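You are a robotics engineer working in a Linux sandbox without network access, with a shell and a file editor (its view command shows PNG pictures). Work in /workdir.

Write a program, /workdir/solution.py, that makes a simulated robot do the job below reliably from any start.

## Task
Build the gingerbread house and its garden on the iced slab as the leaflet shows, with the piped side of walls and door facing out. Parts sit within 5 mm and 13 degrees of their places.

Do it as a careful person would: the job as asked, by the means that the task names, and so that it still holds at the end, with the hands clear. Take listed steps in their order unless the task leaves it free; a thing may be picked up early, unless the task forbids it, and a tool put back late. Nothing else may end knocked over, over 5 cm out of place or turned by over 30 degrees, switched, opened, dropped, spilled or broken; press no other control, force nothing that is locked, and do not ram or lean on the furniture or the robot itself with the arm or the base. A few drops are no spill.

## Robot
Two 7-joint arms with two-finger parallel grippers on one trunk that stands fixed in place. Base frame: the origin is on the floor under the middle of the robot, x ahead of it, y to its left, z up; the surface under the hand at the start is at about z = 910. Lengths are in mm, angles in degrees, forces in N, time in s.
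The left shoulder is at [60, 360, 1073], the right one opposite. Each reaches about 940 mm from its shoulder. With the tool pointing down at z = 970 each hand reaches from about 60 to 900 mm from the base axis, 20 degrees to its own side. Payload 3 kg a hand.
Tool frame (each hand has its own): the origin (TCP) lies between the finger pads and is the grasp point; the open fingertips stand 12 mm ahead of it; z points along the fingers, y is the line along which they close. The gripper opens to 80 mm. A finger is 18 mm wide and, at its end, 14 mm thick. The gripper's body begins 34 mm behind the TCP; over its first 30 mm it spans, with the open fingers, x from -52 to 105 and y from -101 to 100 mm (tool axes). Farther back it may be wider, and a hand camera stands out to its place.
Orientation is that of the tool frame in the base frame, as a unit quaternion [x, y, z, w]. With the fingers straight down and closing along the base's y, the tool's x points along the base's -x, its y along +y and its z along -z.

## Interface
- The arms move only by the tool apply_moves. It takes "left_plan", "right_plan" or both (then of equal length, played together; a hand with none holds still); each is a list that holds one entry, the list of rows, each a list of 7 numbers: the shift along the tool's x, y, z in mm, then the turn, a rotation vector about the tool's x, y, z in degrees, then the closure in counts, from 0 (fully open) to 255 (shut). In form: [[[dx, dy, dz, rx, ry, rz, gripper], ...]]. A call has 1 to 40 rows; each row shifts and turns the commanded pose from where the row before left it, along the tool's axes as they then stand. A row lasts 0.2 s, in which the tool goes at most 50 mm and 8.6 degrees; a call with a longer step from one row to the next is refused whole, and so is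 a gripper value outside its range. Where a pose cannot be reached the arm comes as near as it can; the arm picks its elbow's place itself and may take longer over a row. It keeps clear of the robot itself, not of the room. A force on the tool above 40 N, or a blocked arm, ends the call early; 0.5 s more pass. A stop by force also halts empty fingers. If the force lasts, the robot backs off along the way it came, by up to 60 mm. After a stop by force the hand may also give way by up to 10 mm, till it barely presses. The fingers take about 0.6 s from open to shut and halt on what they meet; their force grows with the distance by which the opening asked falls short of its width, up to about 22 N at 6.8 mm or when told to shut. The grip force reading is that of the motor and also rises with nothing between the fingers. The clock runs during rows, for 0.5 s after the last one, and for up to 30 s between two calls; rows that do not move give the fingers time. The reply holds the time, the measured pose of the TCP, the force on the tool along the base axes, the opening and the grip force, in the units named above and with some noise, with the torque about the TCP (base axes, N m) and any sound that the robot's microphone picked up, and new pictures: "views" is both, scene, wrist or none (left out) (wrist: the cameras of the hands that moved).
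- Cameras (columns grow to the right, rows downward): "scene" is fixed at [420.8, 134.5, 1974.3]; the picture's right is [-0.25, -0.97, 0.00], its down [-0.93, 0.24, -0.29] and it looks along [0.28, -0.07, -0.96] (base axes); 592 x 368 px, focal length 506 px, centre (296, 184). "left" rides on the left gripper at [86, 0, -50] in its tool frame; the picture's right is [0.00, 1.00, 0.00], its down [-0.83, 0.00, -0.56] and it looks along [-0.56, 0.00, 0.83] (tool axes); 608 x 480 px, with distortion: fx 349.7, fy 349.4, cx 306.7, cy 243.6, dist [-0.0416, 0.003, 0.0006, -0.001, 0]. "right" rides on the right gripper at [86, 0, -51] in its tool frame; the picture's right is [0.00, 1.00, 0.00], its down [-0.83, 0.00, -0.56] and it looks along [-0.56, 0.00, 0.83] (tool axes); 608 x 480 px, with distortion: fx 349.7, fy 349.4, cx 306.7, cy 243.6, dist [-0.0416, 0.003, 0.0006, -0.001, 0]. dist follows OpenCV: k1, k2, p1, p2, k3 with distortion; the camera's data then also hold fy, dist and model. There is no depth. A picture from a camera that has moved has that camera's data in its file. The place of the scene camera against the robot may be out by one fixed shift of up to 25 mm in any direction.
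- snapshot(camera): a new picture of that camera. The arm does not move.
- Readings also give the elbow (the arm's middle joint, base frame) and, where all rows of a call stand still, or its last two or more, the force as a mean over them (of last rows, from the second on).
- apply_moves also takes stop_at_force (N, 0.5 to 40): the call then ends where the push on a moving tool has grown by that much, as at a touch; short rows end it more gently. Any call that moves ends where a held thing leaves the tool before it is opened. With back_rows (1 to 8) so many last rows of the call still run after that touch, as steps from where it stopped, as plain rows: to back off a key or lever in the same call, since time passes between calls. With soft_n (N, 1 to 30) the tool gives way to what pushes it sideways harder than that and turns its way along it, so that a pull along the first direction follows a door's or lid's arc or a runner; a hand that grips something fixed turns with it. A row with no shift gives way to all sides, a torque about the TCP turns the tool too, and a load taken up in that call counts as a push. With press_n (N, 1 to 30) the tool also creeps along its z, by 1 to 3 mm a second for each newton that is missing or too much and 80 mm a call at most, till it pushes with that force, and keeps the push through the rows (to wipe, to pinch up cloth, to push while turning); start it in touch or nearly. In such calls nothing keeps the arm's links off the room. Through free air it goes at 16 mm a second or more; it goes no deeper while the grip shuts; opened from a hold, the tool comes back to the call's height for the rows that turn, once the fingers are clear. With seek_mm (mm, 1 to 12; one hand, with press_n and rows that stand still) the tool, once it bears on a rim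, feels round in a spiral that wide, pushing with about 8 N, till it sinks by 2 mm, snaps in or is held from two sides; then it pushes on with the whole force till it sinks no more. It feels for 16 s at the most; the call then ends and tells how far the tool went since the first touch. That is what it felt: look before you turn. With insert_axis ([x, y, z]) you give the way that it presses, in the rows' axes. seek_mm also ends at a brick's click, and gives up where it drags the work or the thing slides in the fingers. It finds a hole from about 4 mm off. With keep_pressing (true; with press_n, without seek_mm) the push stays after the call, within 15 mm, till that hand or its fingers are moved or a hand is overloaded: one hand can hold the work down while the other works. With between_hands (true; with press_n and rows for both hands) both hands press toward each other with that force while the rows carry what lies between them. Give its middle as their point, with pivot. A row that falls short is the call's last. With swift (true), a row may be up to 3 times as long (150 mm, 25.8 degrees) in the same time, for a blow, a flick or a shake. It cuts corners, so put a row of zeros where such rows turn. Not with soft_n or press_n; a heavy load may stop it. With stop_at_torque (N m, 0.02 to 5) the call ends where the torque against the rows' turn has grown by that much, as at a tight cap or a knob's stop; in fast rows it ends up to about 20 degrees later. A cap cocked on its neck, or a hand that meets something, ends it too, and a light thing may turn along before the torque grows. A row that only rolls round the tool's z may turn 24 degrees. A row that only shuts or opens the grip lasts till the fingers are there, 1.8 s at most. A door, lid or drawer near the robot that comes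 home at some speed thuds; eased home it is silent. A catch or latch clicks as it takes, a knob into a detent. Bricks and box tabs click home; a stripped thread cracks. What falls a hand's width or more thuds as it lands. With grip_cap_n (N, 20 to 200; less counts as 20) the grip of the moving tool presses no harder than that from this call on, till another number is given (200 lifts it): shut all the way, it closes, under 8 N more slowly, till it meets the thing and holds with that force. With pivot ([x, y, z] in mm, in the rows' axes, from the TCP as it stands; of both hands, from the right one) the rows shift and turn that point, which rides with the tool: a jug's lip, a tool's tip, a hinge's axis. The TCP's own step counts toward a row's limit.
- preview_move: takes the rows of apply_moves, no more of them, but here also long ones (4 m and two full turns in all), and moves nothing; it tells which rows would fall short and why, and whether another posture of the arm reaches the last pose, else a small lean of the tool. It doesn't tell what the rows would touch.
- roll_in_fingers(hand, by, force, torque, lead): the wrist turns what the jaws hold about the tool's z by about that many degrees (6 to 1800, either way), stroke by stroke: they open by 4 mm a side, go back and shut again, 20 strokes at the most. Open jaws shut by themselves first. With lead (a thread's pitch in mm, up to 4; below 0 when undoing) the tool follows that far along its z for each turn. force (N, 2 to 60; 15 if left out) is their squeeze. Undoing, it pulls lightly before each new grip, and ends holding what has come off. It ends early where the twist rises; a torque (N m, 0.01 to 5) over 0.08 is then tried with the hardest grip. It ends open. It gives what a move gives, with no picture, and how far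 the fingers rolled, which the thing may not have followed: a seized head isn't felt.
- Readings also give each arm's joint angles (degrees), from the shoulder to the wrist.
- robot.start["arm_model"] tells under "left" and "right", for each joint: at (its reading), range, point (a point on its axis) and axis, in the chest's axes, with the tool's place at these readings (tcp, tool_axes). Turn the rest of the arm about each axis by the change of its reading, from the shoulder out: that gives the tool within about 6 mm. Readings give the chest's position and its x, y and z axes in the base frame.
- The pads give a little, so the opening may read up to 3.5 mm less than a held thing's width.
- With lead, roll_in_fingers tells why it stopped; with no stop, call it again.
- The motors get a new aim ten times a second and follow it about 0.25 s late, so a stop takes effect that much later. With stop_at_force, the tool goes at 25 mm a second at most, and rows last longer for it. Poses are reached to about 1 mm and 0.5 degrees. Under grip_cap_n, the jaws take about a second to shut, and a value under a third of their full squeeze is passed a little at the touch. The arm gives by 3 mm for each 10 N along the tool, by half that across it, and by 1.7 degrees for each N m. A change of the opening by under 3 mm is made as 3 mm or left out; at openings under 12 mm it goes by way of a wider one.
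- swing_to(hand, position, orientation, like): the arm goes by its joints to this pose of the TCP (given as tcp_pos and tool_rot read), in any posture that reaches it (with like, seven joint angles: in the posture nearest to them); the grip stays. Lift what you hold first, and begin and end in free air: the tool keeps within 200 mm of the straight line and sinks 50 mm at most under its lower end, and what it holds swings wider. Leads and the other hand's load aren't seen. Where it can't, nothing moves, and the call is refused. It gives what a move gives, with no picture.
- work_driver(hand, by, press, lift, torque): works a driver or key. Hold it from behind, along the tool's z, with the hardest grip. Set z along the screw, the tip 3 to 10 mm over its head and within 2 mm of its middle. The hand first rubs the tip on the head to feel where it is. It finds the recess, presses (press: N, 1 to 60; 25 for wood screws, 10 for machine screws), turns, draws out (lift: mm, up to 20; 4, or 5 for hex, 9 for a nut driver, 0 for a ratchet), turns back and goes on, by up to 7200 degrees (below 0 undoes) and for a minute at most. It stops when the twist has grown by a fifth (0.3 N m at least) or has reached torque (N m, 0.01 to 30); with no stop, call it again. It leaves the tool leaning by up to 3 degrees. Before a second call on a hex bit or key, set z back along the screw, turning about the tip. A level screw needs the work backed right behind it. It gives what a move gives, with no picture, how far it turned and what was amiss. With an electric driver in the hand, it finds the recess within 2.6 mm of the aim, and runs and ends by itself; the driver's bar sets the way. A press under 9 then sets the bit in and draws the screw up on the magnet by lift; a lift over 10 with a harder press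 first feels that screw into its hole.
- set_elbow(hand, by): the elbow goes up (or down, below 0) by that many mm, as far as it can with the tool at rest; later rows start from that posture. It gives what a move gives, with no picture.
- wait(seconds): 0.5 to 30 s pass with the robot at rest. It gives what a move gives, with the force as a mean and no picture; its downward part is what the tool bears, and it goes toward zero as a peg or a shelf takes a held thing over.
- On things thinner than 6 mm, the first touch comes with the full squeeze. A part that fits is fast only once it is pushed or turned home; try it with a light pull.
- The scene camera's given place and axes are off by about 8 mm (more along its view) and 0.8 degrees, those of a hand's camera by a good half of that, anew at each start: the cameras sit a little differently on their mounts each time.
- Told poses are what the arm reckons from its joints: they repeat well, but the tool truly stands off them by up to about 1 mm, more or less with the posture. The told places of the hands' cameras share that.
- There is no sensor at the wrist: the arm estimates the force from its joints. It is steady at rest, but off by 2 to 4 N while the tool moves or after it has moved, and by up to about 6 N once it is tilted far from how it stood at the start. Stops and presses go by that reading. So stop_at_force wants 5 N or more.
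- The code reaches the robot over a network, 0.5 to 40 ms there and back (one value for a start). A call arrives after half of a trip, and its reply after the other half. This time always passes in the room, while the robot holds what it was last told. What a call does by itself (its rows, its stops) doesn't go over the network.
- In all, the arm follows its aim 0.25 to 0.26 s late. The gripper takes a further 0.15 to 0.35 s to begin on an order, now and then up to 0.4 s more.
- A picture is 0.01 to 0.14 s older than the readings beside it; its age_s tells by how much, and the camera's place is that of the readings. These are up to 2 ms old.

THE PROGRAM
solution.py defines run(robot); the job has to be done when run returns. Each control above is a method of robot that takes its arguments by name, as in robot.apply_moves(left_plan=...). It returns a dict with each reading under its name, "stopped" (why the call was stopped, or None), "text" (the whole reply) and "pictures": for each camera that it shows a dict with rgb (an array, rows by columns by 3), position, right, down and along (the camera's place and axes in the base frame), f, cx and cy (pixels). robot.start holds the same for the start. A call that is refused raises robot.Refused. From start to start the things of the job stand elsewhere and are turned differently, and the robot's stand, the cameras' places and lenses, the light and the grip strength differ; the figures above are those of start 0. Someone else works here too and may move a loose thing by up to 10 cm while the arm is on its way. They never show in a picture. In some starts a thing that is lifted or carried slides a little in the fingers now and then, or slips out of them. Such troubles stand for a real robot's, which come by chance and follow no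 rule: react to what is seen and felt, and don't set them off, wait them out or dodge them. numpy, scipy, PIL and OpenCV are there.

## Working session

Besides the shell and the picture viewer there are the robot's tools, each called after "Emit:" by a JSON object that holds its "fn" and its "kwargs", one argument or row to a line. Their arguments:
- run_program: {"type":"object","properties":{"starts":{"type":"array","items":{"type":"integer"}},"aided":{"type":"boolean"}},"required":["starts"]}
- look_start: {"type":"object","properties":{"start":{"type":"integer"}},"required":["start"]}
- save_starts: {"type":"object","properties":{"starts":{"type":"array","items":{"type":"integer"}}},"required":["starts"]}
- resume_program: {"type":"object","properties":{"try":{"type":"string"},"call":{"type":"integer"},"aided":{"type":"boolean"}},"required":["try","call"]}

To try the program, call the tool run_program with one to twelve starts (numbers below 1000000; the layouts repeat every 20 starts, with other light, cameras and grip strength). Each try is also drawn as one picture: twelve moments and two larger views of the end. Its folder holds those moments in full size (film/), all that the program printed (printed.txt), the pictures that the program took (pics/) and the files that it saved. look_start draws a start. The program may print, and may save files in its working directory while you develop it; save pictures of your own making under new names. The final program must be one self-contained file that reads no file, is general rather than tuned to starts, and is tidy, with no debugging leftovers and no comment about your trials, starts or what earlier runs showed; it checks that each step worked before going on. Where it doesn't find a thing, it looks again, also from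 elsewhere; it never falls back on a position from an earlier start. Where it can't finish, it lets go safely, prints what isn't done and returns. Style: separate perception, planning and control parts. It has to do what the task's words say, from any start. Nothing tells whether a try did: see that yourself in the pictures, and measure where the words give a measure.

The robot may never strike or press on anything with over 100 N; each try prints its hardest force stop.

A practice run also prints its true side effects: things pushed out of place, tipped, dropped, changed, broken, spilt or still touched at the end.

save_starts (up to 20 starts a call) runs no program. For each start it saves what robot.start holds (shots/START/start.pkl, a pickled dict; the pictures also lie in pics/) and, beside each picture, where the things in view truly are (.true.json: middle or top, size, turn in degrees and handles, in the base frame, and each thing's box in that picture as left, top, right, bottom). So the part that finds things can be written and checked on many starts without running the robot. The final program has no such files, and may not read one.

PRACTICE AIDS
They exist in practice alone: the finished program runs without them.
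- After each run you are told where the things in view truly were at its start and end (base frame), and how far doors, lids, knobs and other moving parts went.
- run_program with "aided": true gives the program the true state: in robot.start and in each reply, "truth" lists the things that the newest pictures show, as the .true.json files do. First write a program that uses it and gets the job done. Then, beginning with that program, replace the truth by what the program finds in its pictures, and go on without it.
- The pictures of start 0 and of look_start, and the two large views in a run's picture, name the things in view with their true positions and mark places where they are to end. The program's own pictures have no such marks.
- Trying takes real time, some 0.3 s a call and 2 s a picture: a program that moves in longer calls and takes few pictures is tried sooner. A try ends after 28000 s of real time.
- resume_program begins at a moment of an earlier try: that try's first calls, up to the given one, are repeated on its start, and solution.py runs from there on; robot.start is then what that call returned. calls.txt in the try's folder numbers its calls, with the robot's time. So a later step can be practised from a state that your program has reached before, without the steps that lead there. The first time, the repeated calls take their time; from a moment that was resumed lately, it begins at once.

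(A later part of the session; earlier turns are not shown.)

```bash
cd /workdir; cat src/a_geometry.py src/b_kit.py
```

```text
"""Builds the gingerbread house and its garden on the iced slab, in the leaflet's order.

Both hand cameras are first calibrated on the slab's pattern of slots. The slab is drawn within
easy reach of both arms, every part is found, carried over its place, measured there by both
cameras, set in and checked, and at the end the slab is pushed back to where it stood.

Lengths are in mm, angles in degrees, and a pose is a 4 x 4 matrix in the base frame.
"""
import contextlib
import functools
import itertools
from dataclasses import dataclass

import cv2
import numpy as np
from scipy.spatial import ConvexHull, KDTree
from scipy.spatial.transform import Rotation

# --------------------------------------------------------------------------------------------
# Geometry
# --------------------------------------------------------------------------------------------

UP = np.array([0.0, 0.0, 1.0])
inverse = np.linalg.inv


def shift(x=0.0, y=0.0, z=0.0):
    pose = np.eye(4)
    pose[:3, 3] = x, y, z
    return pose


def twist(step):
    """The pose for a shift followed by a rotation vector, given as six numbers."""
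    pose = shift(*step[:3])
    pose[:3, :3] = cv2.Rodrigues(np.radians(step[3:]))[0]
    return pose


def untwist(pose):
    return np.r_[pose[:3, 3], Rotation.from_matrix(pose[:3, :3]).as_rotvec(degrees=True)]


def turn(x=0.0, y=0.0, z=0.0):
    return twist([0.0, 0.0, 0.0, x, y, z])


def apply(pose, points):
    """Points moved by a pose, or by each pose of a stack."""
    origin = pose[:3, 3] if pose.ndim == 2 else pose[:, None, :3, 3]
    return np.asarray(points, float) @ np.swapaxes(pose[..., :3, :3], -1, -2) + origin


def placed_at(point, pose):
    """The orientation of a pose at another point."""
    moved = pose.copy()
    moved[:3, 3] = point
    return moved


def about(point, pose):
    """A turn carried out about a point."""
    return shift(*point) @ pose @ shift(*-np.asarray(point))


def dot(a, b):
    return (a * b).sum(-1, keepdims=True)


def unit(vector):
    return vector / np.maximum(np.linalg.norm(vector, axis=-1, keepdims=True), 1e-9)


def angle_between(a, b):
    return np.degrees(np.arccos(np.clip(dot(unit(a), unit(b))[..., 0], -1, 1)))


def heading(vector):
    return np.degrees(np.arctan2(vector[1], vector[0]))


def aligning(a, b):
    """The least turn that takes the direction a to b."""
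    return turn(*(unit(np.cross(a, b)) * angle_between(a, b)))


def spread_turns(count):
    """Orientations spread evenly over all that there are."""
    steps = np.arange(count) + 0.5
    radii = np.sqrt([steps / count, 1 - steps / count])
    angles = 2 * np.pi * steps / [[np.sqrt(2)], [1.533751168755]]
    poses = np.tile(np.eye(4), (count, 1, 1))
    poses[:, :3, :3] = Rotation.from_quat(np.c_[(radii * np.sin(angles)).T, (radii * np.cos(angles)).T]).as_matrix()
    return poses


ANY_TURNS = spread_turns(1500)


def box(x, y, z):
    return np.array(list(itertools.product(x, y, z)), float)


def plate(outline, thickness=7.0):
    """A convex outline in (y, z), thickened along x."""
    return np.array([(x, y, z) for x in (-thickness / 2, thickness / 2) for y, z in outline], float)


def lathe(profile, sides=16):
    """A convex profile in (radius, z), turned about z."""
    angles = np.arange(sides) * 2 * np.pi / sides
    return np.array([(r * np.cos(a), r * np.sin(a), z) for r, z in profile for a in angles])


def mirrored(pieces):
    """Coloured pieces together with their mirror images in y."""
    return pieces + [(colour, corners * [1, -1, 1]) for colour, corners in pieces]


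class Shape:
    """A rigid shape made of convex pieces, each given as (colour, corner points).

    Its edges may be rounded by a bevel. Piping and stripes only count for its looks.
    """

    def __init__(self, pieces, bevel=0.0):
        self.pieces, self.bevel = pieces, bevel
        self.colours = np.array([colour for colour, _ in pieces])
        self.hulls = [ConvexHull(corners) for _, corners in pieces]
        planes = [np.unique(hull.equations.round(5), axis=0) for hull in self.hulls]
        self.planes = np.array([np.resize(p, (max(map(len, planes)), 4)) for p in planes])
        self.solid = ~np.isin(self.colours, ("piping", "stripe"))
        self.piece_middles = np.array([corners.mean(0) for _, corners in pieces])
        self.piece_radii = np.array([np.linalg.norm(c - c.mean(0), axis=1).max() for _, c in pieces])
        self.corners = np.vstack([corners for _, corners in itertools.compress(pieces, self.solid)])
        self.middle = (self.corners.min(0) + self.corners.max(0)) / 2
        self.radius = np.linalg.norm(self.corners - self.middle, axis=1).max()

    def distance(self, points):
        """A lower bound of each point's distance from the shape, negative inside it."""
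        planes = self.planes[self.solid]
        heights = points @ planes[..., :3].reshape(-1, 3).T + planes[..., 3].ravel()
        return heights.reshape(len(points), *planes.shape[:2]).max(2).min(1)

    def edges(self):
        """Points along the exposed edges, their directions, both faces' normals and their colours."""
        rows = []
        for colour, hull in zip(self.colours, self.hulls):
            for face, others in enumerate(hull.neighbors):
                for corner, other in enumerate(others):
                    normals = hull.equations[[face, other], :3]
                    if other < face or normals[0] @ normals[1] > 0.9999:
                        continue
                    a, b = hull.points[np.delete(hull.simplices[face], corner)]
                    count = round(np.linalg.norm(b - a) / 2.5)
                    rows += [(a + (b - a) * (k + 0.5) / count, unit(b - a), normals, colour) for k in range(count)]
        columns = [np.array(column) for column in zip(*rows)]
        exposed = self.distance(columns[0]) > -0.01
        return [column[exposed] for column in columns]

    def cloud(self):
        """Points that cover the surface, for clearance checks."""
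        spacing = 3.0 if self.radius < 100 else 7.0
        points = []
        for hull in itertools.compress(self.hulls, self.solid):
            for a, b, c in hull.points[hull.simplices]:
                count = int(max(np.linalg.norm([b - a, c - a, c - b], axis=1)) / spacing) + 1
                u, v = np.triu_indices(count + 1)
                points.append(a + (u[:, None] * (b - a) + (count - v)[:, None] * (c - a)) / count)
        points = np.vstack(points)
        points = points[np.unique(np.round(points / spacing), axis=0, return_index=True)[1]]
        return np.vstack([self.corners, points[self.distance(points) > -0.5]])

    def hit(self, origin, rays):
        """Where unit rays from one origin first enter the shape: distance and piece."""
        towards = self.piece_middles - origin
        along = rays @ towards.T
        ray, piece = np.nonzero((towards ** 2).sum(1) - along ** 2 < self.piece_radii ** 2)
        planes = self.planes[piece]
        slope = np.einsum("nmk,nk->nm", planes[..., :3], rays[ray]) + 1e-12
        cross = -(planes[..., :3] @ origin + planes[..., 3]) / slope
        enter = np.where(slope < 0, cross, -np.inf).max(1)
        met = (enter > 25) & (enter < np.where(slope > 0, cross, np.inf).min(1))
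        depth = np.full(along.shape, np.inf)
        depth[ray[met], piece[met]] = enter[met]
        return depth.min(1), depth.argmin(1)


class Thing:
    """A shape at its believed pose, known by some of its colours. It moves with its carrier."""

    def __init__(self, name, shape, colours=(), pose=None):
        self.name, self.shape, self.colours = name, shape, colours
        self.carrier, self.local = None, pose

    @property
    def pose(self):
        return self.local if self.carrier is None else self.carrier.pose @ self.local

    @pose.setter
    def pose(self, pose):
        self.local = pose if self.carrier is None else inverse(self.carrier.pose) @ pose

    @property
    def middle(self):
        return apply(self.pose, self.shape.middle)

    @property
    def known(self):
        return self.local is not None

    def put_on(self, carrier):
        pose = self.pose
        self.carrier = carrier
        self.pose = pose

    def forget(self):
        self.carrier = self.local = None


# --------------------------------------------------------------------------------------------
# The kit. A flat part's frame lies in the middle of its foot, with the piped face towards -x.
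# The slab's frame lies on the icing, in the middle of the house.
# --------------------------------------------------------------------------------------------

TABLE = 910.0
SLAB_HEIGHT = 18.0
SLOT_DEPTH = 8.0
FINGERTIP = 12.0
FACING, ACROSS, UPRIGHT = np.eye(3)


def slot(x, y, size_x, size_y):
    return "dark", box((x - size_x / 2, x + size_x / 2), (y - size_y / 2, y + size_y / 2), (-1, 0))


def spot(x, y, radius):
    return "dark", lathe([(radius, -1), (radius, 0)], 16 if radius > 8 else 12) + [x, y, 0]


def square(half_width, heights):
    return box((-half_width, half_width), (-half_width, half_width), heights)


def window(y, z):
    return "piping", box((-4.1, -3), y, z)


def bead(colour, start, end, width=2.2):
    """A line piped on the face between two points in (y, z)."""
    aside = unit(np.subtract(end, start))[::-1] * [width / 2, -width / 2]
    return colour, plate([start - aside, start + aside, end + aside, end - aside], 1.0) - [3.6, 0, 0]


def on_both_faces(pieces):
    return pieces + [(colour, corners * [-1, 1, 1]) for colour, corners in pieces]


def arch(radius, steps):
    return [(radius * np.cos(a), 34 + radius * np.sin(a)) for a in np.linspace(0, np.pi, steps + 1)]


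def tree(colour, top, joint):
    """A tree biscuit: two halves with a slit between them, joined between two heights."""
    tiers = [[(15.9, 0), (15.9, 10.8)], [(15.9, 10.8), (29.3, 12.2), (29.1, 13.7), (17.1, 34.3)],
             [(17.1, 34.3), (23.3, 35), (22.9, 36.5), (12.1, 55)], [(12.1, 55), (16.3, 55.7), (16.1, 57.2), top]]
    halves = [(colour, plate(tier + [(4.25, tier[0][1]), (4.25, tier[-1][1])])) for tier in tiers]
    dashes = [bead("stripe", *ends) for ends in (((7, 20.3), (23, 17.3)), ((7, 41.3), (18.3, 38.7)), ((6.8, 61.3), (12, 58.7)))]
    return Shape(mirrored(halves + on_both_faces(dashes)) + [(colour, box((-3.5, 3.5), (-4.3, 4.3), joint))], 0.8)


def scallops(cusps, bulge):
    """A row of piped scallops along the top of a roof panel."""
    line = [(cusps + rise, x + along) for x in range(-52, 52, 13) for along, rise in ((0, 0), (4.2, bulge), (8.8, bulge))]
    beads = [bead("piping", *ends, 1.8) for ends in itertools.pairwise([*line, (cusps, 52)])]
    return [(colour, apply(shift(z=2.7) @ turn(y=90), corners)) for colour, corners in beads]


def banded(colour, radius, length, band_colour, bands, width):
    """A rod along z with coloured bands round it."""
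    rings = [(band_colour, lathe([(radius + 0.1, z - width / 2), (radius + 0.1, z + width / 2)], 12)) for z in bands]
    return Shape([(colour, lathe([(radius, 0), (radius, length)], 12))] + rings)


SLAB = Shape(
    [("white", box((-164.5, 79.5), (-130, 130), (-SLAB_HEIGHT, -0.02))),
     *[("black", box(x, y, (-SLAB_HEIGHT, -2))) for x, y in (
         ((-166.5, -164), (-132, 132)), ((79, 81.5), (-132, 132)), ((-164, 79), (-132, -129)), ((-164, 79), (129, 132)))],
     slot(42, 0, 8.5, 105.5), slot(-42, 0, 8.5, 105.5), slot(-53.5, 0, 8.5, 33.5), slot(10, -86, 23.5, 23.5),
     slot(-80, 94, 8.5, 33.5), slot(-80, 94, 33.5, 8.5)]
    + mirrored([slot(0, 46, 84, 8.5), slot(-149, 74, 8.5, 61.5), spot(-149, 26, 5.75)])
    + [spot(-97, y, 11.9) for y in (-40, -75, -110)]
    + [spot(-67 - 15 * k, 4 if k % 2 else -4, 5.95) for k in range(7)])
GABLE = Shape(mirrored([
    ("brown", plate([(0, 0), (52, 0), (52, 58.3), (7.2, 93), (0, 85.6)])),
    ("brown", plate([(52, 46.3), (63, 56.7), (59, 65.4), (57.6, 65.7), (52, 58.3)])),
    window((25.4, 43), (23.4, 45))]), 0.9)
STAR = box((-4,), range(-6, 7, 2), range(60, 73, 2))
SIDE_WALL = Shape([("brown", box((-3.5, 3.5), (-37.3, 37.3), (0, 56)))]
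                  + mirrored([window((7.3, 27), (21.3, 43))]), 0.9)
DOOR = Shape([("cocoa", plate([(16, 0), (-16, 0)] + arch(16, 8)))]
             + [bead("piping", *ends) for ends in itertools.pairwise([(12.2, 9), *arch(12.2, 6), (-12.2, 9)])], 0.9)
FENCE = Shape([("brown", box((-3.5, 3.5), (-30, 30), (0, 30)))]
              + [("brown", plate([(y - 6, 30), (y + 6, 30), (y, 38)])) for y in range(-24, 25, 12)]
              + on_both_faces([bead("piping", (y, 10.5), (y, 32)) for y in range(-24, 25, 12)]
                              + [bead("piping", (-27, 20), (27, 20))]), 0.5)
GREEN_TREE = tree("green", (8.3, 69), (0, 36.5))
WHITE_TREE = tree("white", (4.3, 78), (37.5, 78))
CHIMNEY = Shape([("brown", square(11, (0, 102))), ("white", square(11.2, (102, 111)))]
                + [("piping", square(11.5, (z - 0.6, z + 0.6))) for z in range(20, 93, 12)], 1.2)
ROOF = Shape([("brown", box((-55, 55), (-25, 25), (0, 6))), ("pink", lathe([(9, 5), (9, 22), (7, 24)]))]
             + mirrored(scallops(5.2, 3.8) + scallops(17.2, 3.8)), 0.8)
STICK = banded("white", 5, 62, "stripe", np.arange(6) * 10 + 6, 5)
WAFER = banded("wood", 6.5, 112, "chocolate", np.arange(9) * 12 + 8, 3.6)
GUMDROPS = {colour: Shape([(colour, lathe([(10, 0), (11, 1), (10.4, 15), (7.2, 22)]))])
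            for colour in ("red", "green", "yellow")}

RACK = Shape([("wood", box((-256, 30), (-192, 73), (-12, 0))), ("wood", box((-252, 26), (-188, 69), (0, 8)))])
BOARD = Shape([("wood", box((-113, 177), (-44, 225), (-12, 0))), ("wood", box((-15, 15), (110, 203), (0, 14))),
               ("wood", box((48, 168), (-7, 7), (0, 4.5)))]
              + mirrored([("wood", box((x - 4, x + 4), (7, 12.5), (0, 14))) for x in (72, 144)]))
BACKDROP = Shape([("white", np.vstack([box((110, 500), (-290, 290), (-SLAB_HEIGHT,)),
                                       box((270, 500), (-290, 290), (230,))]))])


@functools.lru_cache(maxsize=None)
def hand_shape(gap):
    """The gripper, its camera and the wrist in the tool frame, at a given opening."""
    y = gap / 2
    fingers = mirrored([
        ("hand", box((-9, 9), (y, y + 14), (-6, 12))),
        ("hand", np.vstack([box((-9, 9), (y, y + 14), (-6,)), box((-10.5, 10.5), (y + 8, y + 26), (-24, -36))]))])
    camera = [(x, y, z) for x, z in ((70, -70), (82, -87), (107, -70), (95, -52)) for y in (-19, 19)]
    return Shape(fingers + [("hand", corners) for corners in (
        np.vstack([box((-18, 18), (-98, 98), (-34,)), box((-23, 23), (-102, 102), (-45, -110))]),
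        box((-52, -20), (-19, 19), (-46, -88)),
        np.array(camera, float),
        np.vstack([box((20,), (-7, 7), (-92, -104)), box((80,), (-7, 7), (-70, -82))]),
        lathe([(48, -100), (48, -260)], 8))])


@dataclass(frozen=True, eq=False)
class Grip:
    """A way to hold a part: the tool's pose in the part's frame."""
    pose: np.ndarray
    width: float
    cost: float


@dataclass(frozen=True, eq=False)
class Kind:
    """What is known of a sort of part: its looks, its symmetries, how it is held and how it may lie.

    Its grips are made for setting it in. Its spans are the places where it can be pinched at all,
    each given as closing line, width and middle. The fingers shut on most parts with a capped
    force, but squeeze what even that would crush only by so many millimetres.
    """
    shape: Shape
    colours: tuple
    symmetries: np.ndarray
    grips: list
    spans: list
    rests: list
    squeeze: float = 0.0

    @property
    def round(self):
        return len(self.symmetries) > 12


def pinches(closing, width, points, tilts, backs=(0,), cost=0.0, towards=-UP):
    """Grips at points, coming from a direction tilted about the closing line, the TCP a little back."""
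    grips = []
    for (rank, point), tilt, back, flip in itertools.product(enumerate(points), tilts, backs, (1, -1)):
        y, z = flip * np.asarray(closing, float), apply(turn(*np.multiply(closing, tilt)), towards)
        pose = shift(*(point - back * z))
        pose[:3, :3] = np.c_[np.cross(y, z), y, z]
        grips.append(Grip(pose, width, cost + 0.3 * rank + (tilt / 35) ** 2 + back / 5))
    return grips


def spins(count):
    return np.array([turn(z=360 * k / count) for k in range(count)])


def rod_symmetries(length):
    return np.concatenate([spins(24), spins(24) @ about((0, 0, length / 2), turn(y=180))])


def by_faces(points):
    return pinches(FACING, 7, points, range(-45, 46, 15))


def by_edges(width, points):
    return pinches(ACROSS, width, points, (-15, 15, *range(-60, 61, 10)), cost=1.0)


def across(width, heights):
    return [(ACROSS, width, (0, 0, z)) for z in heights]


def upright(height, places):
    return [(UPRIGHT, height, (0, y, height / 2)) for y in places]


def faces(places, heights):
    return [(FACING, 7, point) for point in box((0,), places, heights)]


FLAT_RESTS = [turn(), turn(y=90), turn(y=-90)]
TREE_SPANS = across(58.5, [13]) + across(46.5, [36]) + across(32, [0.5]) + faces((-11, 11), (10, 28, 46)) + faces([0], [62])
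GABLES = Kind(GABLE, ("brown", "piping"), spins(1), by_faces([(0, 0, 72), (0, 0, 78), (0, -20, 66), (0, 20, 66)]),
              upright(66, (-50, 50)) + faces((-42, -20, 0, 20, 42), (10, 32, 54)) + faces((-15, 15), [72]), FLAT_RESTS)
SIDE_WALLS = Kind(SIDE_WALL, ("brown", "piping"), spins(1), by_faces([(0, 0, 43), (0, 0, 48), (0, -14, 46), (0, 14, 46)]),
                  across(74.6, (10, 28, 46)) + upright(56, (-30, -15, 0, 15, 30)) + faces((-27, 0, 27), (10, 28, 46)), FLAT_RESTS)
DOORS = Kind(DOOR, ("cocoa", "piping"), spins(1), by_edges(32, [(x, 0, z) for x in (-2, -4, -6, -7.5) for z in (27, 31)]),
             across(32, (4, 14, 24)) + upright(50, [0]) + faces((-7, 7), (8, 24, 38)), FLAT_RESTS)
FENCES = Kind(FENCE, ("brown", "piping"), spins(2), by_faces([(0, 0, 27)]) + by_edges(60, [(0, 0, 24), (0, 0, 28)]),
              across(60, (4, 22)) + upright(38, (-18, 6, 18)) + faces((-21, 0, 21), (9, 24)), FLAT_RESTS[:2])
GREEN_TREES = Kind(GREEN_TREE, ("green", "stripe"), spins(2), by_faces([(0, 0, 54), (0, 0, 60)]),
                   TREE_SPANS + upright(69, [0]), FLAT_RESTS[:2])
WHITE_TREES = Kind(WHITE_TREE, ("white", "stripe"), spins(2), by_faces([(0, 16, 54), (0, 16, 59), (0, 0, 68)]),
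                   TREE_SPANS, FLAT_RESTS[:2])
CHIMNEYS = Kind(CHIMNEY, ("brown", "piping"), spins(4), pinches(ACROSS, 22, [(0, 0, 92), (0, 0, 100)], range(0, 61, 15)),
                across(22, (4, 15, 40, 65, 90, 106)), [turn(), turn(y=90)])
ROOFS = Kind(ROOF, ("brown", "piping", "pink"), spins(2),
             [grip for spin in spins(12)[:6] for grip in
              pinches(spin[:3, 1], 18, [(0, 0, 17)], (0, -15, 15, -28, 28, -38, 38, -48, 48), backs=(4, 7, 9.5))],
             [(ACROSS, 50, (x, 0, 3)) for x in (-46, -25, 25, 46)]
             + [(UPRIGHT, 6, point) for point in box((-45, -25, 25, 45), (-14, 14), [3])], [turn(), turn(y=180)])
STICKS = Kind(STICK, ("stripe",), rod_symmetries(62), pinches(ACROSS, 10, [(0, 0, 49), (0, 0, 55)], range(0, 61, 15)),
              across(10, (3, 12, 31, 50, 59)), [turn(), turn(y=90)], 1.8)
WAFERS = Kind(WAFER, ("chocolate", "wood"), rod_symmetries(112),
              pinches(ACROSS, 13, [(0, 0, z) for z in (56, 44, 68, 32, 80)], range(0, 46, 15), backs=(7.5, 9), towards=FACING),
              across(13, (32, 44, 56, 68, 80)), [turn(y=90)], 0.7)
GUMDROP_KINDS = {colour: Kind(shape, (colour,), spins(24),
                              pinches(ACROSS, 21, [(0, 0, 10), (0, 0, 13)], range(0, 81, 10), backs=(7, 9))
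                              + pinches(ACROSS, 21, [(0, 0, 10)], (0, 20, 40, 60), (7, 9), towards=UP),
                              across(21, [11]) + upright(22, [0]), [turn(), turn(y=90), turn(y=180)])
                 for colour, shape in GUMDROPS.items()}


class Part(Thing):
    """A part of the kit: where the kit holds it, where it belongs on the slab and how it gets there.

    On its way in it is lined up at each of the stages, given as offsets from its seat.
    """

    def __init__(self, name, kind, tray, home, seat, stages=((0, 0, SLOT_DEPTH + 3),)):
        super().__init__(name, kind.shape, kind.colours)
        self.kind, self.tray, self.home = kind, tray, home
        self.seat, self.stages = shift(z=-SLOT_DEPTH) @ seat, np.array(stages, float)


class World:
    """Everything on the table, with the parts in the order of the leaflet's steps."""

    def __init__(self):
        self.slab = Thing("slab", SLAB, ("dark",))
        self.backdrop = Thing("leaflet", BACKDROP)
        self.rack = rack = Thing("rack", RACK, ("wood",))
        self.board = board = Thing("board", BOARD, ("wood",))
        between_gables, over_tree = ((0, 0, 70), (0, 0, 11)), ((0, 0, 73), (0, 0, 11))
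        self.parts = [
            Part("plain gable", GABLES, rack, shift(), shift(42) @ turn(z=180)),
            Part("star gable", GABLES, rack, shift(-45), shift(-42)),
            Part("left side wall", SIDE_WALLS, rack, shift(-90), shift(0, 46) @ turn(z=-90), between_gables),
            Part("right side wall", SIDE_WALLS, rack, shift(-135), shift(0, -46) @ turn(z=90), between_gables),
            Part("chimney", CHIMNEYS, board, shift(), shift(10, -86)),
            Part("door", DOORS, rack, shift(-150, -135), shift(-53.5), ((-45, 0, 25), (0, 0, 11))),
            Part("right roof panel", ROOFS, board, shift(108, 90, 10), shift(0, -32.2, 73.6) @ turn(x=37.6), ((0, 0, 14),)),
            Part("left roof panel", ROOFS, board, shift(108, 175, 10), shift(0, 32.2, 73.6) @ turn(x=-37.6), ((0, 0, 14),)),
            Part("wafer roll", WAFERS, board, None, shift(-56, 0, 94.8) @ turn(y=90), ((0, 0, 14),)),
            Part("green tree", GREEN_TREES, rack, shift(0, -135), shift(-80, 94)),
            Part("white tree", WHITE_TREES, rack, shift(-75, -135), shift(-80, 94) @ turn(z=90), over_tree),
            *[Part(f"{colour} gumdrop", GUMDROP_KINDS[colour], board, None, shift(-97, y))
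              for colour, y in (("red", -40), ("green", -75), ("yellow", -110))],
            Part("right fence", FENCES, rack, shift(-225), shift(-149, -74)),
            Part("left fence", FENCES, rack, shift(-180), shift(-149, 74)),
            Part("left stick", STICKS, board, shift(0, 180), shift(-149, 26)),
            Part("right stick", STICKS, board, shift(0, 130), shift(-149, -26))]

    def scene(self, *left_out):
        things = [self.slab, self.rack, self.board, *self.parts]
        return [thing for thing in things if thing.known and thing not in left_out]

    def load(self, carrier):
        return [part for part in self.parts if part.carrier is carrier]
```

```bash
cd /workdir; cat src/c_vision.py
```

```text
# --------------------------------------------------------------------------------------------
# Perception: pictures, colours, coarse search and edge fitting
# --------------------------------------------------------------------------------------------

CAMERA_IN_TOOL = shift(86.05, 0, -51) @ turn(z=90) @ turn(x=-34.23)
LOOKALIKES = {
    "dark": ("black", "brown", "chocolate", "cocoa", "green", "hand", "red", "stripe"),
    "chocolate": ("black", "brown", "cocoa", "dark", "hand"),
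    "brown": ("black", "chocolate", "cocoa", "dark", "piping", "red", "stripe"),
    "cocoa": ("black", "brown", "chocolate", "dark", "hand", "piping", "red", "stripe"),
    "piping": ("", "black", "dark", "green", "hand", "pink", "white", "wood", "yellow"),
    "white": ("", "hand", "pink", "piping"),
    "wood": ("brown", "chocolate", "cocoa", "green", "yellow"),
    "pink": ("", "red", "white"),
    "stripe": ("brown", "chocolate", "cocoa", "dark", "hand", "red"),
    "red": ("dark", "hand", "stripe"), "green": ("hand", "stripe"), "yellow": ("hand", "piping")}
CLOSE_UP = 170.0


def ramp(values, zero_at, one_at):
    return np.clip((values - zero_at) / (one_at - zero_at), 0, 1)


class Offset:
    """An unknown small correction of a pose, with its expected spread in mm and degrees."""

    def __init__(self, spread):
        self.spread = np.maximum(spread, 1e-4)
        self.value = np.zeros(6)


class Camera:
    """What is learnt about a hand camera: how it sits on its mount, and how it shows white."""

    def __init__(self):
        self.mount = Offset([4, 4, 8, 0.5, 0.5, 0.5])
        self.gains = np.ones(3, np.float32)


class Shot:
    """One picture, together with the hands as they stood when it was taken."""

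    def __init__(self, picture, camera, hands=()):
        self.rgb, self.camera, self.hands = np.asarray(picture["rgb"], np.float32), camera, list(hands)
        left, _, right = np.linalg.svd(np.array([picture["right"], picture["down"], picture["along"]], float).T)
        self.told = shift(*picture["position"])
        self.told[:3, :3] = left @ right
        self.focal = np.array([picture["f"], picture.get("fy", picture["f"])])
        self.centre = np.array([picture["cx"], picture["cy"]])
        self.distortion = np.asarray(picture.get("dist", np.zeros(5)), float)
        self.error = Offset([0.35, 0.35, 0.35, 0.03, 0.03, 0.03])
        self.cues = {}

    @property
    def pose(self):
        return self.told @ twist(self.camera.mount.value) @ twist(self.error.value)

    def project(self, points):
        local = apply(inverse(self.pose), points)
        x, y = np.moveaxis(np.clip(local[..., :2] / np.maximum(local[..., 2:], 1), -2, 2), -1, 0)
        k1, k2, p1, p2, k3 = self.distortion
        r2 = x * x + y * y
        gain = 1 + r2 * (k1 + r2 * (k2 + r2 * k3))
        flat = np.stack([x * gain + 2 * p1 * x * y + p2 * (r2 + 2 * x * x),
                         y * gain + p1 * (r2 + 2 * y * y) + 2 * p2 * x * y], -1)
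        return flat * self.focal + self.centre

    def shows(self, pixels, border=4):
        return ((pixels > border) & (pixels < np.array(self.rgb.shape[1::-1]) - 1 - border)).all(-1)

    def cue(self, colour):
        """For each pixel, from 0 to 1, how much it looks like the given colour of the kit."""
        if colour not in self.cues:
            self.cues[colour] = colour_cue(cv2.GaussianBlur(self.rgb, (0, 0), 0.6) * self.camera.gains, colour)
        return self.cues[colour]


def colour_cue(rgb, colour):
    red, green, blue = np.moveaxis(np.log(rgb + 12), -1, 0)
    warmth, yellowness = red - green, green - blue
    grey = rgb.mean(2)
    if colour in ("dark", "chocolate"):
        surround = cv2.morphologyEx(grey, cv2.MORPH_CLOSE, np.ones((61, 61) if colour == "dark" else (15, 15), np.uint8))
        return ramp(grey / (surround + 1), 0.65, 0.35) if colour == "dark" else ramp(grey / (surround + 1), 0.8, 0.5)
    if colour in ("brown", "cocoa", "piping"):
        rust, not_red = warmth - 0.4 * yellowness, ramp(warmth - yellowness, 1.0, 0.6)
        if colour == "cocoa":
            return ramp(rust + 0.3 * ramp(grey, 100, 0), 0.2, 0.45) * not_red
        brown = ramp(rust, 0.18, 0.38) * not_red
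        return brown if colour == "brown" else 1 - np.maximum(brown, ramp(grey, 55, 30))
    if colour == "red":
        return ramp(warmth - yellowness, 0.25, 0.65)
    if colour == "stripe":
        return ramp(cv2.morphologyEx(warmth - 0.8 * np.maximum(yellowness, 0), cv2.MORPH_TOPHAT, np.ones((31, 31), np.uint8)), 0.1, 0.4)
    if colour == "green":
        return ramp(-warmth, 0.15, 0.45)
    if colour == "yellow":
        return ramp(yellowness - 1.3 * warmth, 0.45, 0.75) * ramp(-warmth, 0.4, 0.2)
    if colour == "wood":
        return ramp(yellowness - 0.3 * warmth, 0.14, 0.28)
    if colour == "pink":
        return ramp(warmth - yellowness, 0.12, 0.25) * ramp(yellowness, 0.15, 0.0)
    return ramp(np.abs(warmth) + np.abs(yellowness), 0.36, 0.16) * ramp(grey, 50, 90)


def sample(image, pixels):
    pixels = pixels.astype(np.float32)
    return cv2.remap(image, pixels[..., 0], pixels[..., 1], cv2.INTER_LINEAR)


def cast(things, origin, points):
    """What the lines of sight through points meet first: its distance, its index and its colour."""
    rays = unit(points - origin)
    depth, owner, colour = np.full(len(rays), np.inf), np.full(len(rays), -1), np.full(len(rays), "", "U12")
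    for index, thing in enumerate(things):
        pose = thing.pose
        distance, piece = thing.shape.hit(apply(inverse(pose), origin), rays @ pose[:3, :3])
        nearer = distance < depth
        depth[nearer], owner[nearer], colour[nearer] = distance[nearer], index, thing.shape.colours[piece[nearer]]
    return depth, owner, colour


def outline(thing, colour, others, eye, focal=350.0):
    """The points of a thing's edges that part one of its colours from other colours, seen from eye.

    Returns the points in the thing's frame, and for each a step out of the colour: one pixel,
    or in a close-up about half a millimetre.
    """
    local, directions, normals, colours = thing.shape.edges
    local_eye = apply(inverse(thing.pose), eye)
    keep = (np.einsum("nfk,nk->nf", normals, local_eye - local).max(1) > 0) & (colours == colour)
    local, normals, sight = local[keep], normals[keep], local[keep] - local_eye
    distance = np.linalg.norm(sight, axis=1)
    across = unit(np.cross(sight, directions[keep])) * np.maximum(distance, CLOSE_UP)[:, None] / focal
    probes = apply(thing.pose, local + np.array([-1.2, -0.1, 0.1, 2.5, -2.5, 1.2])[:, None, None] * across)
    depth, owner, met = (a.reshape(6, -1) for a in cast([thing, *others], eye, probes.reshape(-1, 3)))
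    inside = (owner == 0) & (met == colour)
    outside = ~np.isin(met, (colour, *LOOKALIKES[colour])) & ((owner == 0) | (depth > distance - 4))
    forwards = inside[0] & inside[1] & outside[2] & outside[3]
    backwards = inside[5] & inside[2] & outside[1] & outside[4]
    across = across * np.where(forwards, 1, -1)[:, None]
    rounding = unit(across) - normals.sum(1) / (1 + dot(normals[:, 0], normals[:, 1]))
    on_silhouette = np.where(forwards, owner[2], owner[1]) != 0
    local = local + thing.shape.bevel * on_silhouette[:, None] * dot(rounding, unit(across)) * unit(across)
    return local[forwards | backwards], across[forwards | backwards]


def edge_slopes(points, normals, camera, focal, frame):
    """How far edge points move in a picture as they shift along and turn about a frame's axes."""
    seen = apply(inverse(camera), points)
    pull = normals * focal / seen[:, 2:]
    pull = np.c_[pull, -(pull * seen[:, :2]).sum(1) / seen[:, 2]] @ camera[:3, :3].T @ frame[:3, :3]
    return np.c_[pull, np.radians(np.cross(apply(inverse(frame), points), pull))]


class EdgeMatch:
    """The outline of one of a thing's colours, paired with the edges that a picture shows near it."""

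    def __init__(self, thing, colour, others, shot, reach):
        self.thing, self.colour, self.shot = thing, colour, shot
        local, across = outline(thing, colour, [*others, *shot.hands], shot.pose[:3, 3], shot.focal[0])
        pixels = shot.project(apply(thing.pose, local))
        seen = shot.shows(pixels)
        self.expected = int(seen.sum())
        self.local, self.normals, self.targets = np.zeros((0, 3)), np.zeros((0, 2)), np.zeros((0, 2))
        if self.expected:
            local, pixels = local[seen], pixels[seen]
            normals = self.image_normals(local, across[seen], pixels)
            offsets, found = self.find_edges(pixels, normals, reach)
            self.local, self.normals = local[found], (normals / dot(normals, normals))[found]
            self.targets = (pixels + normals * offsets[:, None])[found]

    def image_normals(self, local, across, pixels):
        sight = local - apply(inverse(self.thing.pose), self.shot.pose[:3, 3])
        along = self.shot.project(apply(self.thing.pose, local + np.cross(unit(sight), across))) - pixels
        outwards = self.shot.project(apply(self.thing.pose, local + across)) - pixels
        normals = unit(along[:, ::-1] * [1, -1])
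        return normals * np.sign(dot(normals, outwards)) * np.maximum(CLOSE_UP / np.sqrt(dot(sight, sight)), 1)

    def find_edges(self, pixels, normals, reach):
        """Along each normal: where the colour ends, first by its cue and then by the light's mix."""
        steps = np.arange(-reach - 2, reach + 2.01, 0.5)
        cue = sample(self.shot.cue(self.colour), pixels[:, None] + steps[:, None] * normals[:, None])
        kernel = np.array([[1, 1, 1, 1, 0, -1, -1, -1, -1]], np.float32) / 4
        drop, steps = cv2.filter2D(cue, -1, kernel)[:, 4:-4], steps[4:-4]
        best = (drop * np.exp(-0.4 * (steps / reach) ** 2)).argmax(1)
        rows = np.arange(len(best))
        fine = steps[best][:, None] + np.arange(-3, 3.01, 0.25)
        light = (sample(self.shot.rgb, pixels[:, None] + fine[..., None] * normals[:, None]) / 255) ** 2
        contrast = unit(light[:, -8:].mean(1) - light[:, :8].mean(1))
        profile = np.einsum("nsk,nk->ns", light, contrast)
        slope = cv2.GaussianBlur(profile[:, 4:] - profile[:, :-4], (7, 1), 1.5)
        peak = slope[:, 2:-2].argmax(1) + 2
        before, top, after = (slope[rows, peak + k] for k in (-1, 0, 1))
        between = np.clip(0.5 * (before - after) / np.minimum(before - 2 * top + after, -1e-6), -1, 1)
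        return fine[rows, peak + 2] + 0.25 * between, drop[rows, best] > 0.35

    def residuals(self):
        return ((self.shot.project(apply(self.thing.pose, self.local)) - self.targets) * self.normals).sum(1)

    @property
    def matched(self):
        return int((np.abs(self.residuals()) < 1.2).sum())

    def slopes(self, frame):
        return edge_slopes(apply(self.thing.pose, self.local), self.normals, self.shot.pose, self.shot.focal, frame)


class Unknown:
    """A thing whose pose is to be fitted, and how it may move along and about a frame's axes."""

    def __init__(self, thing, spread, frame=None):
        self.thing, self.offset = thing, Offset(spread)
        self.frame = shift(*thing.middle) if frame is None else frame
        self.local = inverse(self.frame) @ thing.pose
        self.expected = self.matched = 0

    @property
    def support(self):
        """The share of the expected outline that the pictures bear out."""
        return self.matched / max(self.expected, 12)

    @property
    def refuted(self):
        """Whether enough of the outline should be in view to tell that the thing is not there."""
        return self.matched < 0.5 * self.expected - 4

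    @property
    def merit(self):
        return 2 * self.matched - self.expected

    @property
    def pose(self):
        return self.frame @ twist(self.offset.value) @ self.local


def fit(unknowns, shots, scene, reaches=(6, 4, 2.5, 2), calibrate=False):
    """Moves things, and within their own accuracy the cameras, till outlines and pictures agree."""
    offsets = [unknown.offset for unknown in unknowns] + [shot.error for shot in shots]
    offsets += list({shot.camera.mount for shot in shots}) if calibrate else []
    column = {offset: slice(6 * k, 6 * k + 6) for k, offset in enumerate(offsets)}
    stiffness = np.concatenate([offset.spread for offset in offsets]) ** -2.0
    for reach in reaches:
        matches = [(unknown, EdgeMatch(unknown.thing, colour, [t for t in scene if t is not unknown.thing], shot, reach))
                   for unknown in unknowns for colour in unknown.thing.colours for shot in shots]
        for tolerance in (reach / 2, reach / 3, reach / 4, reach / 4):
            normal = np.diag(stiffness)
            gradient = stiffness * np.concatenate([offset.value for offset in offsets])
            for unknown, match in matches:
                residuals = match.residuals()
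                slopes = np.zeros((len(residuals), len(stiffness)))
                slopes[:, column[unknown.offset]] = match.slopes(unknown.frame @ shift(*unknown.offset.value[:3]))
                for offset in (match.shot.error, match.shot.camera.mount):
                    if offset in column:
                        slopes[:, column[offset]] = -match.slopes(match.shot.pose)
                weights = 1 / (tolerance ** 2 + residuals ** 2) / (1 + (residuals / (3 * tolerance)) ** 2)
                normal += slopes.T @ (slopes * weights[:, None])
                gradient += slopes.T @ (residuals * weights)
            step = np.linalg.solve(normal, -gradient)
            for offset in offsets:
                offset.value = offset.value + step[column[offset]]
            for unknown in unknowns:
                unknown.thing.pose = unknown.pose
    for unknown in unknowns:
        unknown.matches = [match for owner, match in matches if owner is unknown]
        unknown.expected = sum(match.expected for match in unknown.matches)
        unknown.matched = sum(match.matched for match in unknown.matches)
    return unknowns[0].support


def fill(canvas, pixels, value):
    cv2.fillConvexPoly(canvas, cv2.convexHull(np.int32(np.round(pixels * 8))), value, shift=3)


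class Clues:
    """Where pictures show each colour, apart from the things that are known."""

    def __init__(self, shots, scene):
        self.shots, self.scene, self.maps = shots, scene, {}

    def evidence(self, shot, colour):
        """From 0 to 1; zero where a hand is in the way or a known thing explains the colour."""
        if (shot, colour) not in self.maps:
            silent, back = np.zeros(shot.rgb.shape[:2], np.uint8), inverse(shot.pose)
            for thing in [*self.scene, *shot.hands]:
                for piece_colour, corners in thing.shape.pieces:
                    if piece_colour in (colour, "hand", *LOOKALIKES[colour]):
                        points = apply(thing.pose, corners)
                        if apply(back, points)[:, 2].min() > 15:
                            fill(silent, shot.project(points), 1)
            self.maps[shot, colour] = shot.cue(colour) * (cv2.dilate(silent, np.ones((7, 7), np.uint8)) == 0)
        return self.maps[shot, colour]


class Floor:
    """A picture's evidence for a colour, laid out on a level plane round a centre."""

    def __init__(self, clues, shot, colour, centre, half_size, cell):
        self.colour, self.centre, self.cell, self.eye = colour, centre, cell, shot.pose[:3, 3]
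        self.half = int(half_size / cell)
        steps = np.arange(-self.half, self.half + 1) * cell
        self.evidence = sample(clues.evidence(shot, colour), shot.project(centre + np.dstack(np.meshgrid(steps, steps, [0]))))

    def cells(self, points):
        """Where points fall on the plane as the camera sees them, in cells from its centre."""
        sight = points - self.eye
        on_plane = self.eye + sight * (self.centre[2] - self.eye[2]) / np.minimum(sight[..., 2:], -1)
        return (on_plane - self.centre)[..., :2] / self.cell

    def agreement(self, shape, pose, rim):
        """How well the patches that a shape shows of this colour fit, for each cell of its middle."""
        middle = self.cells(apply(pose, shape.middle))
        cells, grow = self.cells(apply(pose, shape.corners)) - middle, max(1, round(rim / self.cell))
        half = min(int(np.abs(cells).max()) + grow + 1, self.half)
        inside, whole = np.zeros((2, 2 * half + 1, 2 * half + 1), np.uint8)
        fill(whole, cells + half, 1)
        rows, columns = np.nonzero(whole)
        ground = self.centre + np.c_[columns - half + middle[0], rows - half + middle[1], 0 * rows] * self.cell
        depth, _, colours = cast([Thing("trial", shape, pose=pose)], self.eye, ground)
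        inside[rows, columns], whole[rows, columns] = colours == self.colour, np.isfinite(depth)
        around = cv2.dilate(inside, np.ones((2 * grow + 1,) * 2, np.uint8)) - inside
        if inside.sum() < 0.65 * whole.sum():
            around *= whole
        template = np.float32(inside / max(inside.sum(), 1) - around / max(around.sum(), 1))
        return cv2.filter2D(self.evidence, -1, template, borderType=cv2.BORDER_CONSTANT)


def sweep(shape, colour, clues, centre, turns, radius, lifts=(0,), cell=1.5, rim=4):
    """Tries a shape at each given orientation, with its middle anywhere near centre.

    Returns (score, pose) for the best place at each orientation, best first. Each picture
    adds up to 1 to the score.
    """
    half_size = radius + 1.5 * shape.radius + 2 * max(np.abs(lifts))
    floors = [Floor(clues, shot, colour, centre, half_size, cell) for shot in clues.shots
              if shot.shows(shot.project(centre), -350 * radius / np.linalg.norm(shot.pose[:3, 3] - centre))]
    steps = np.arange(-radius, radius + cell / 2, cell)
    middles = centre + np.stack(np.meshgrid(steps, steps, lifts), -1).reshape(len(steps), -1, 3)
    lookups = [floor.cells(middles) + floor.half for floor in floors]
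    results = []
    for orientation in turns:
        pose = placed_at(centre, orientation) @ shift(*-shape.middle)
        scores = np.zeros(middles.shape[:2])
        for floor, lookup in zip(floors, lookups):
            scores += sample(floor.agreement(shape, pose, rim), lookup)
        best = np.unravel_index(scores.argmax(), scores.shape)
        results.append((float(scores[best]), shift(*middles[best] - centre) @ pose))
    return sorted(results, key=lambda result: -result[0])
```

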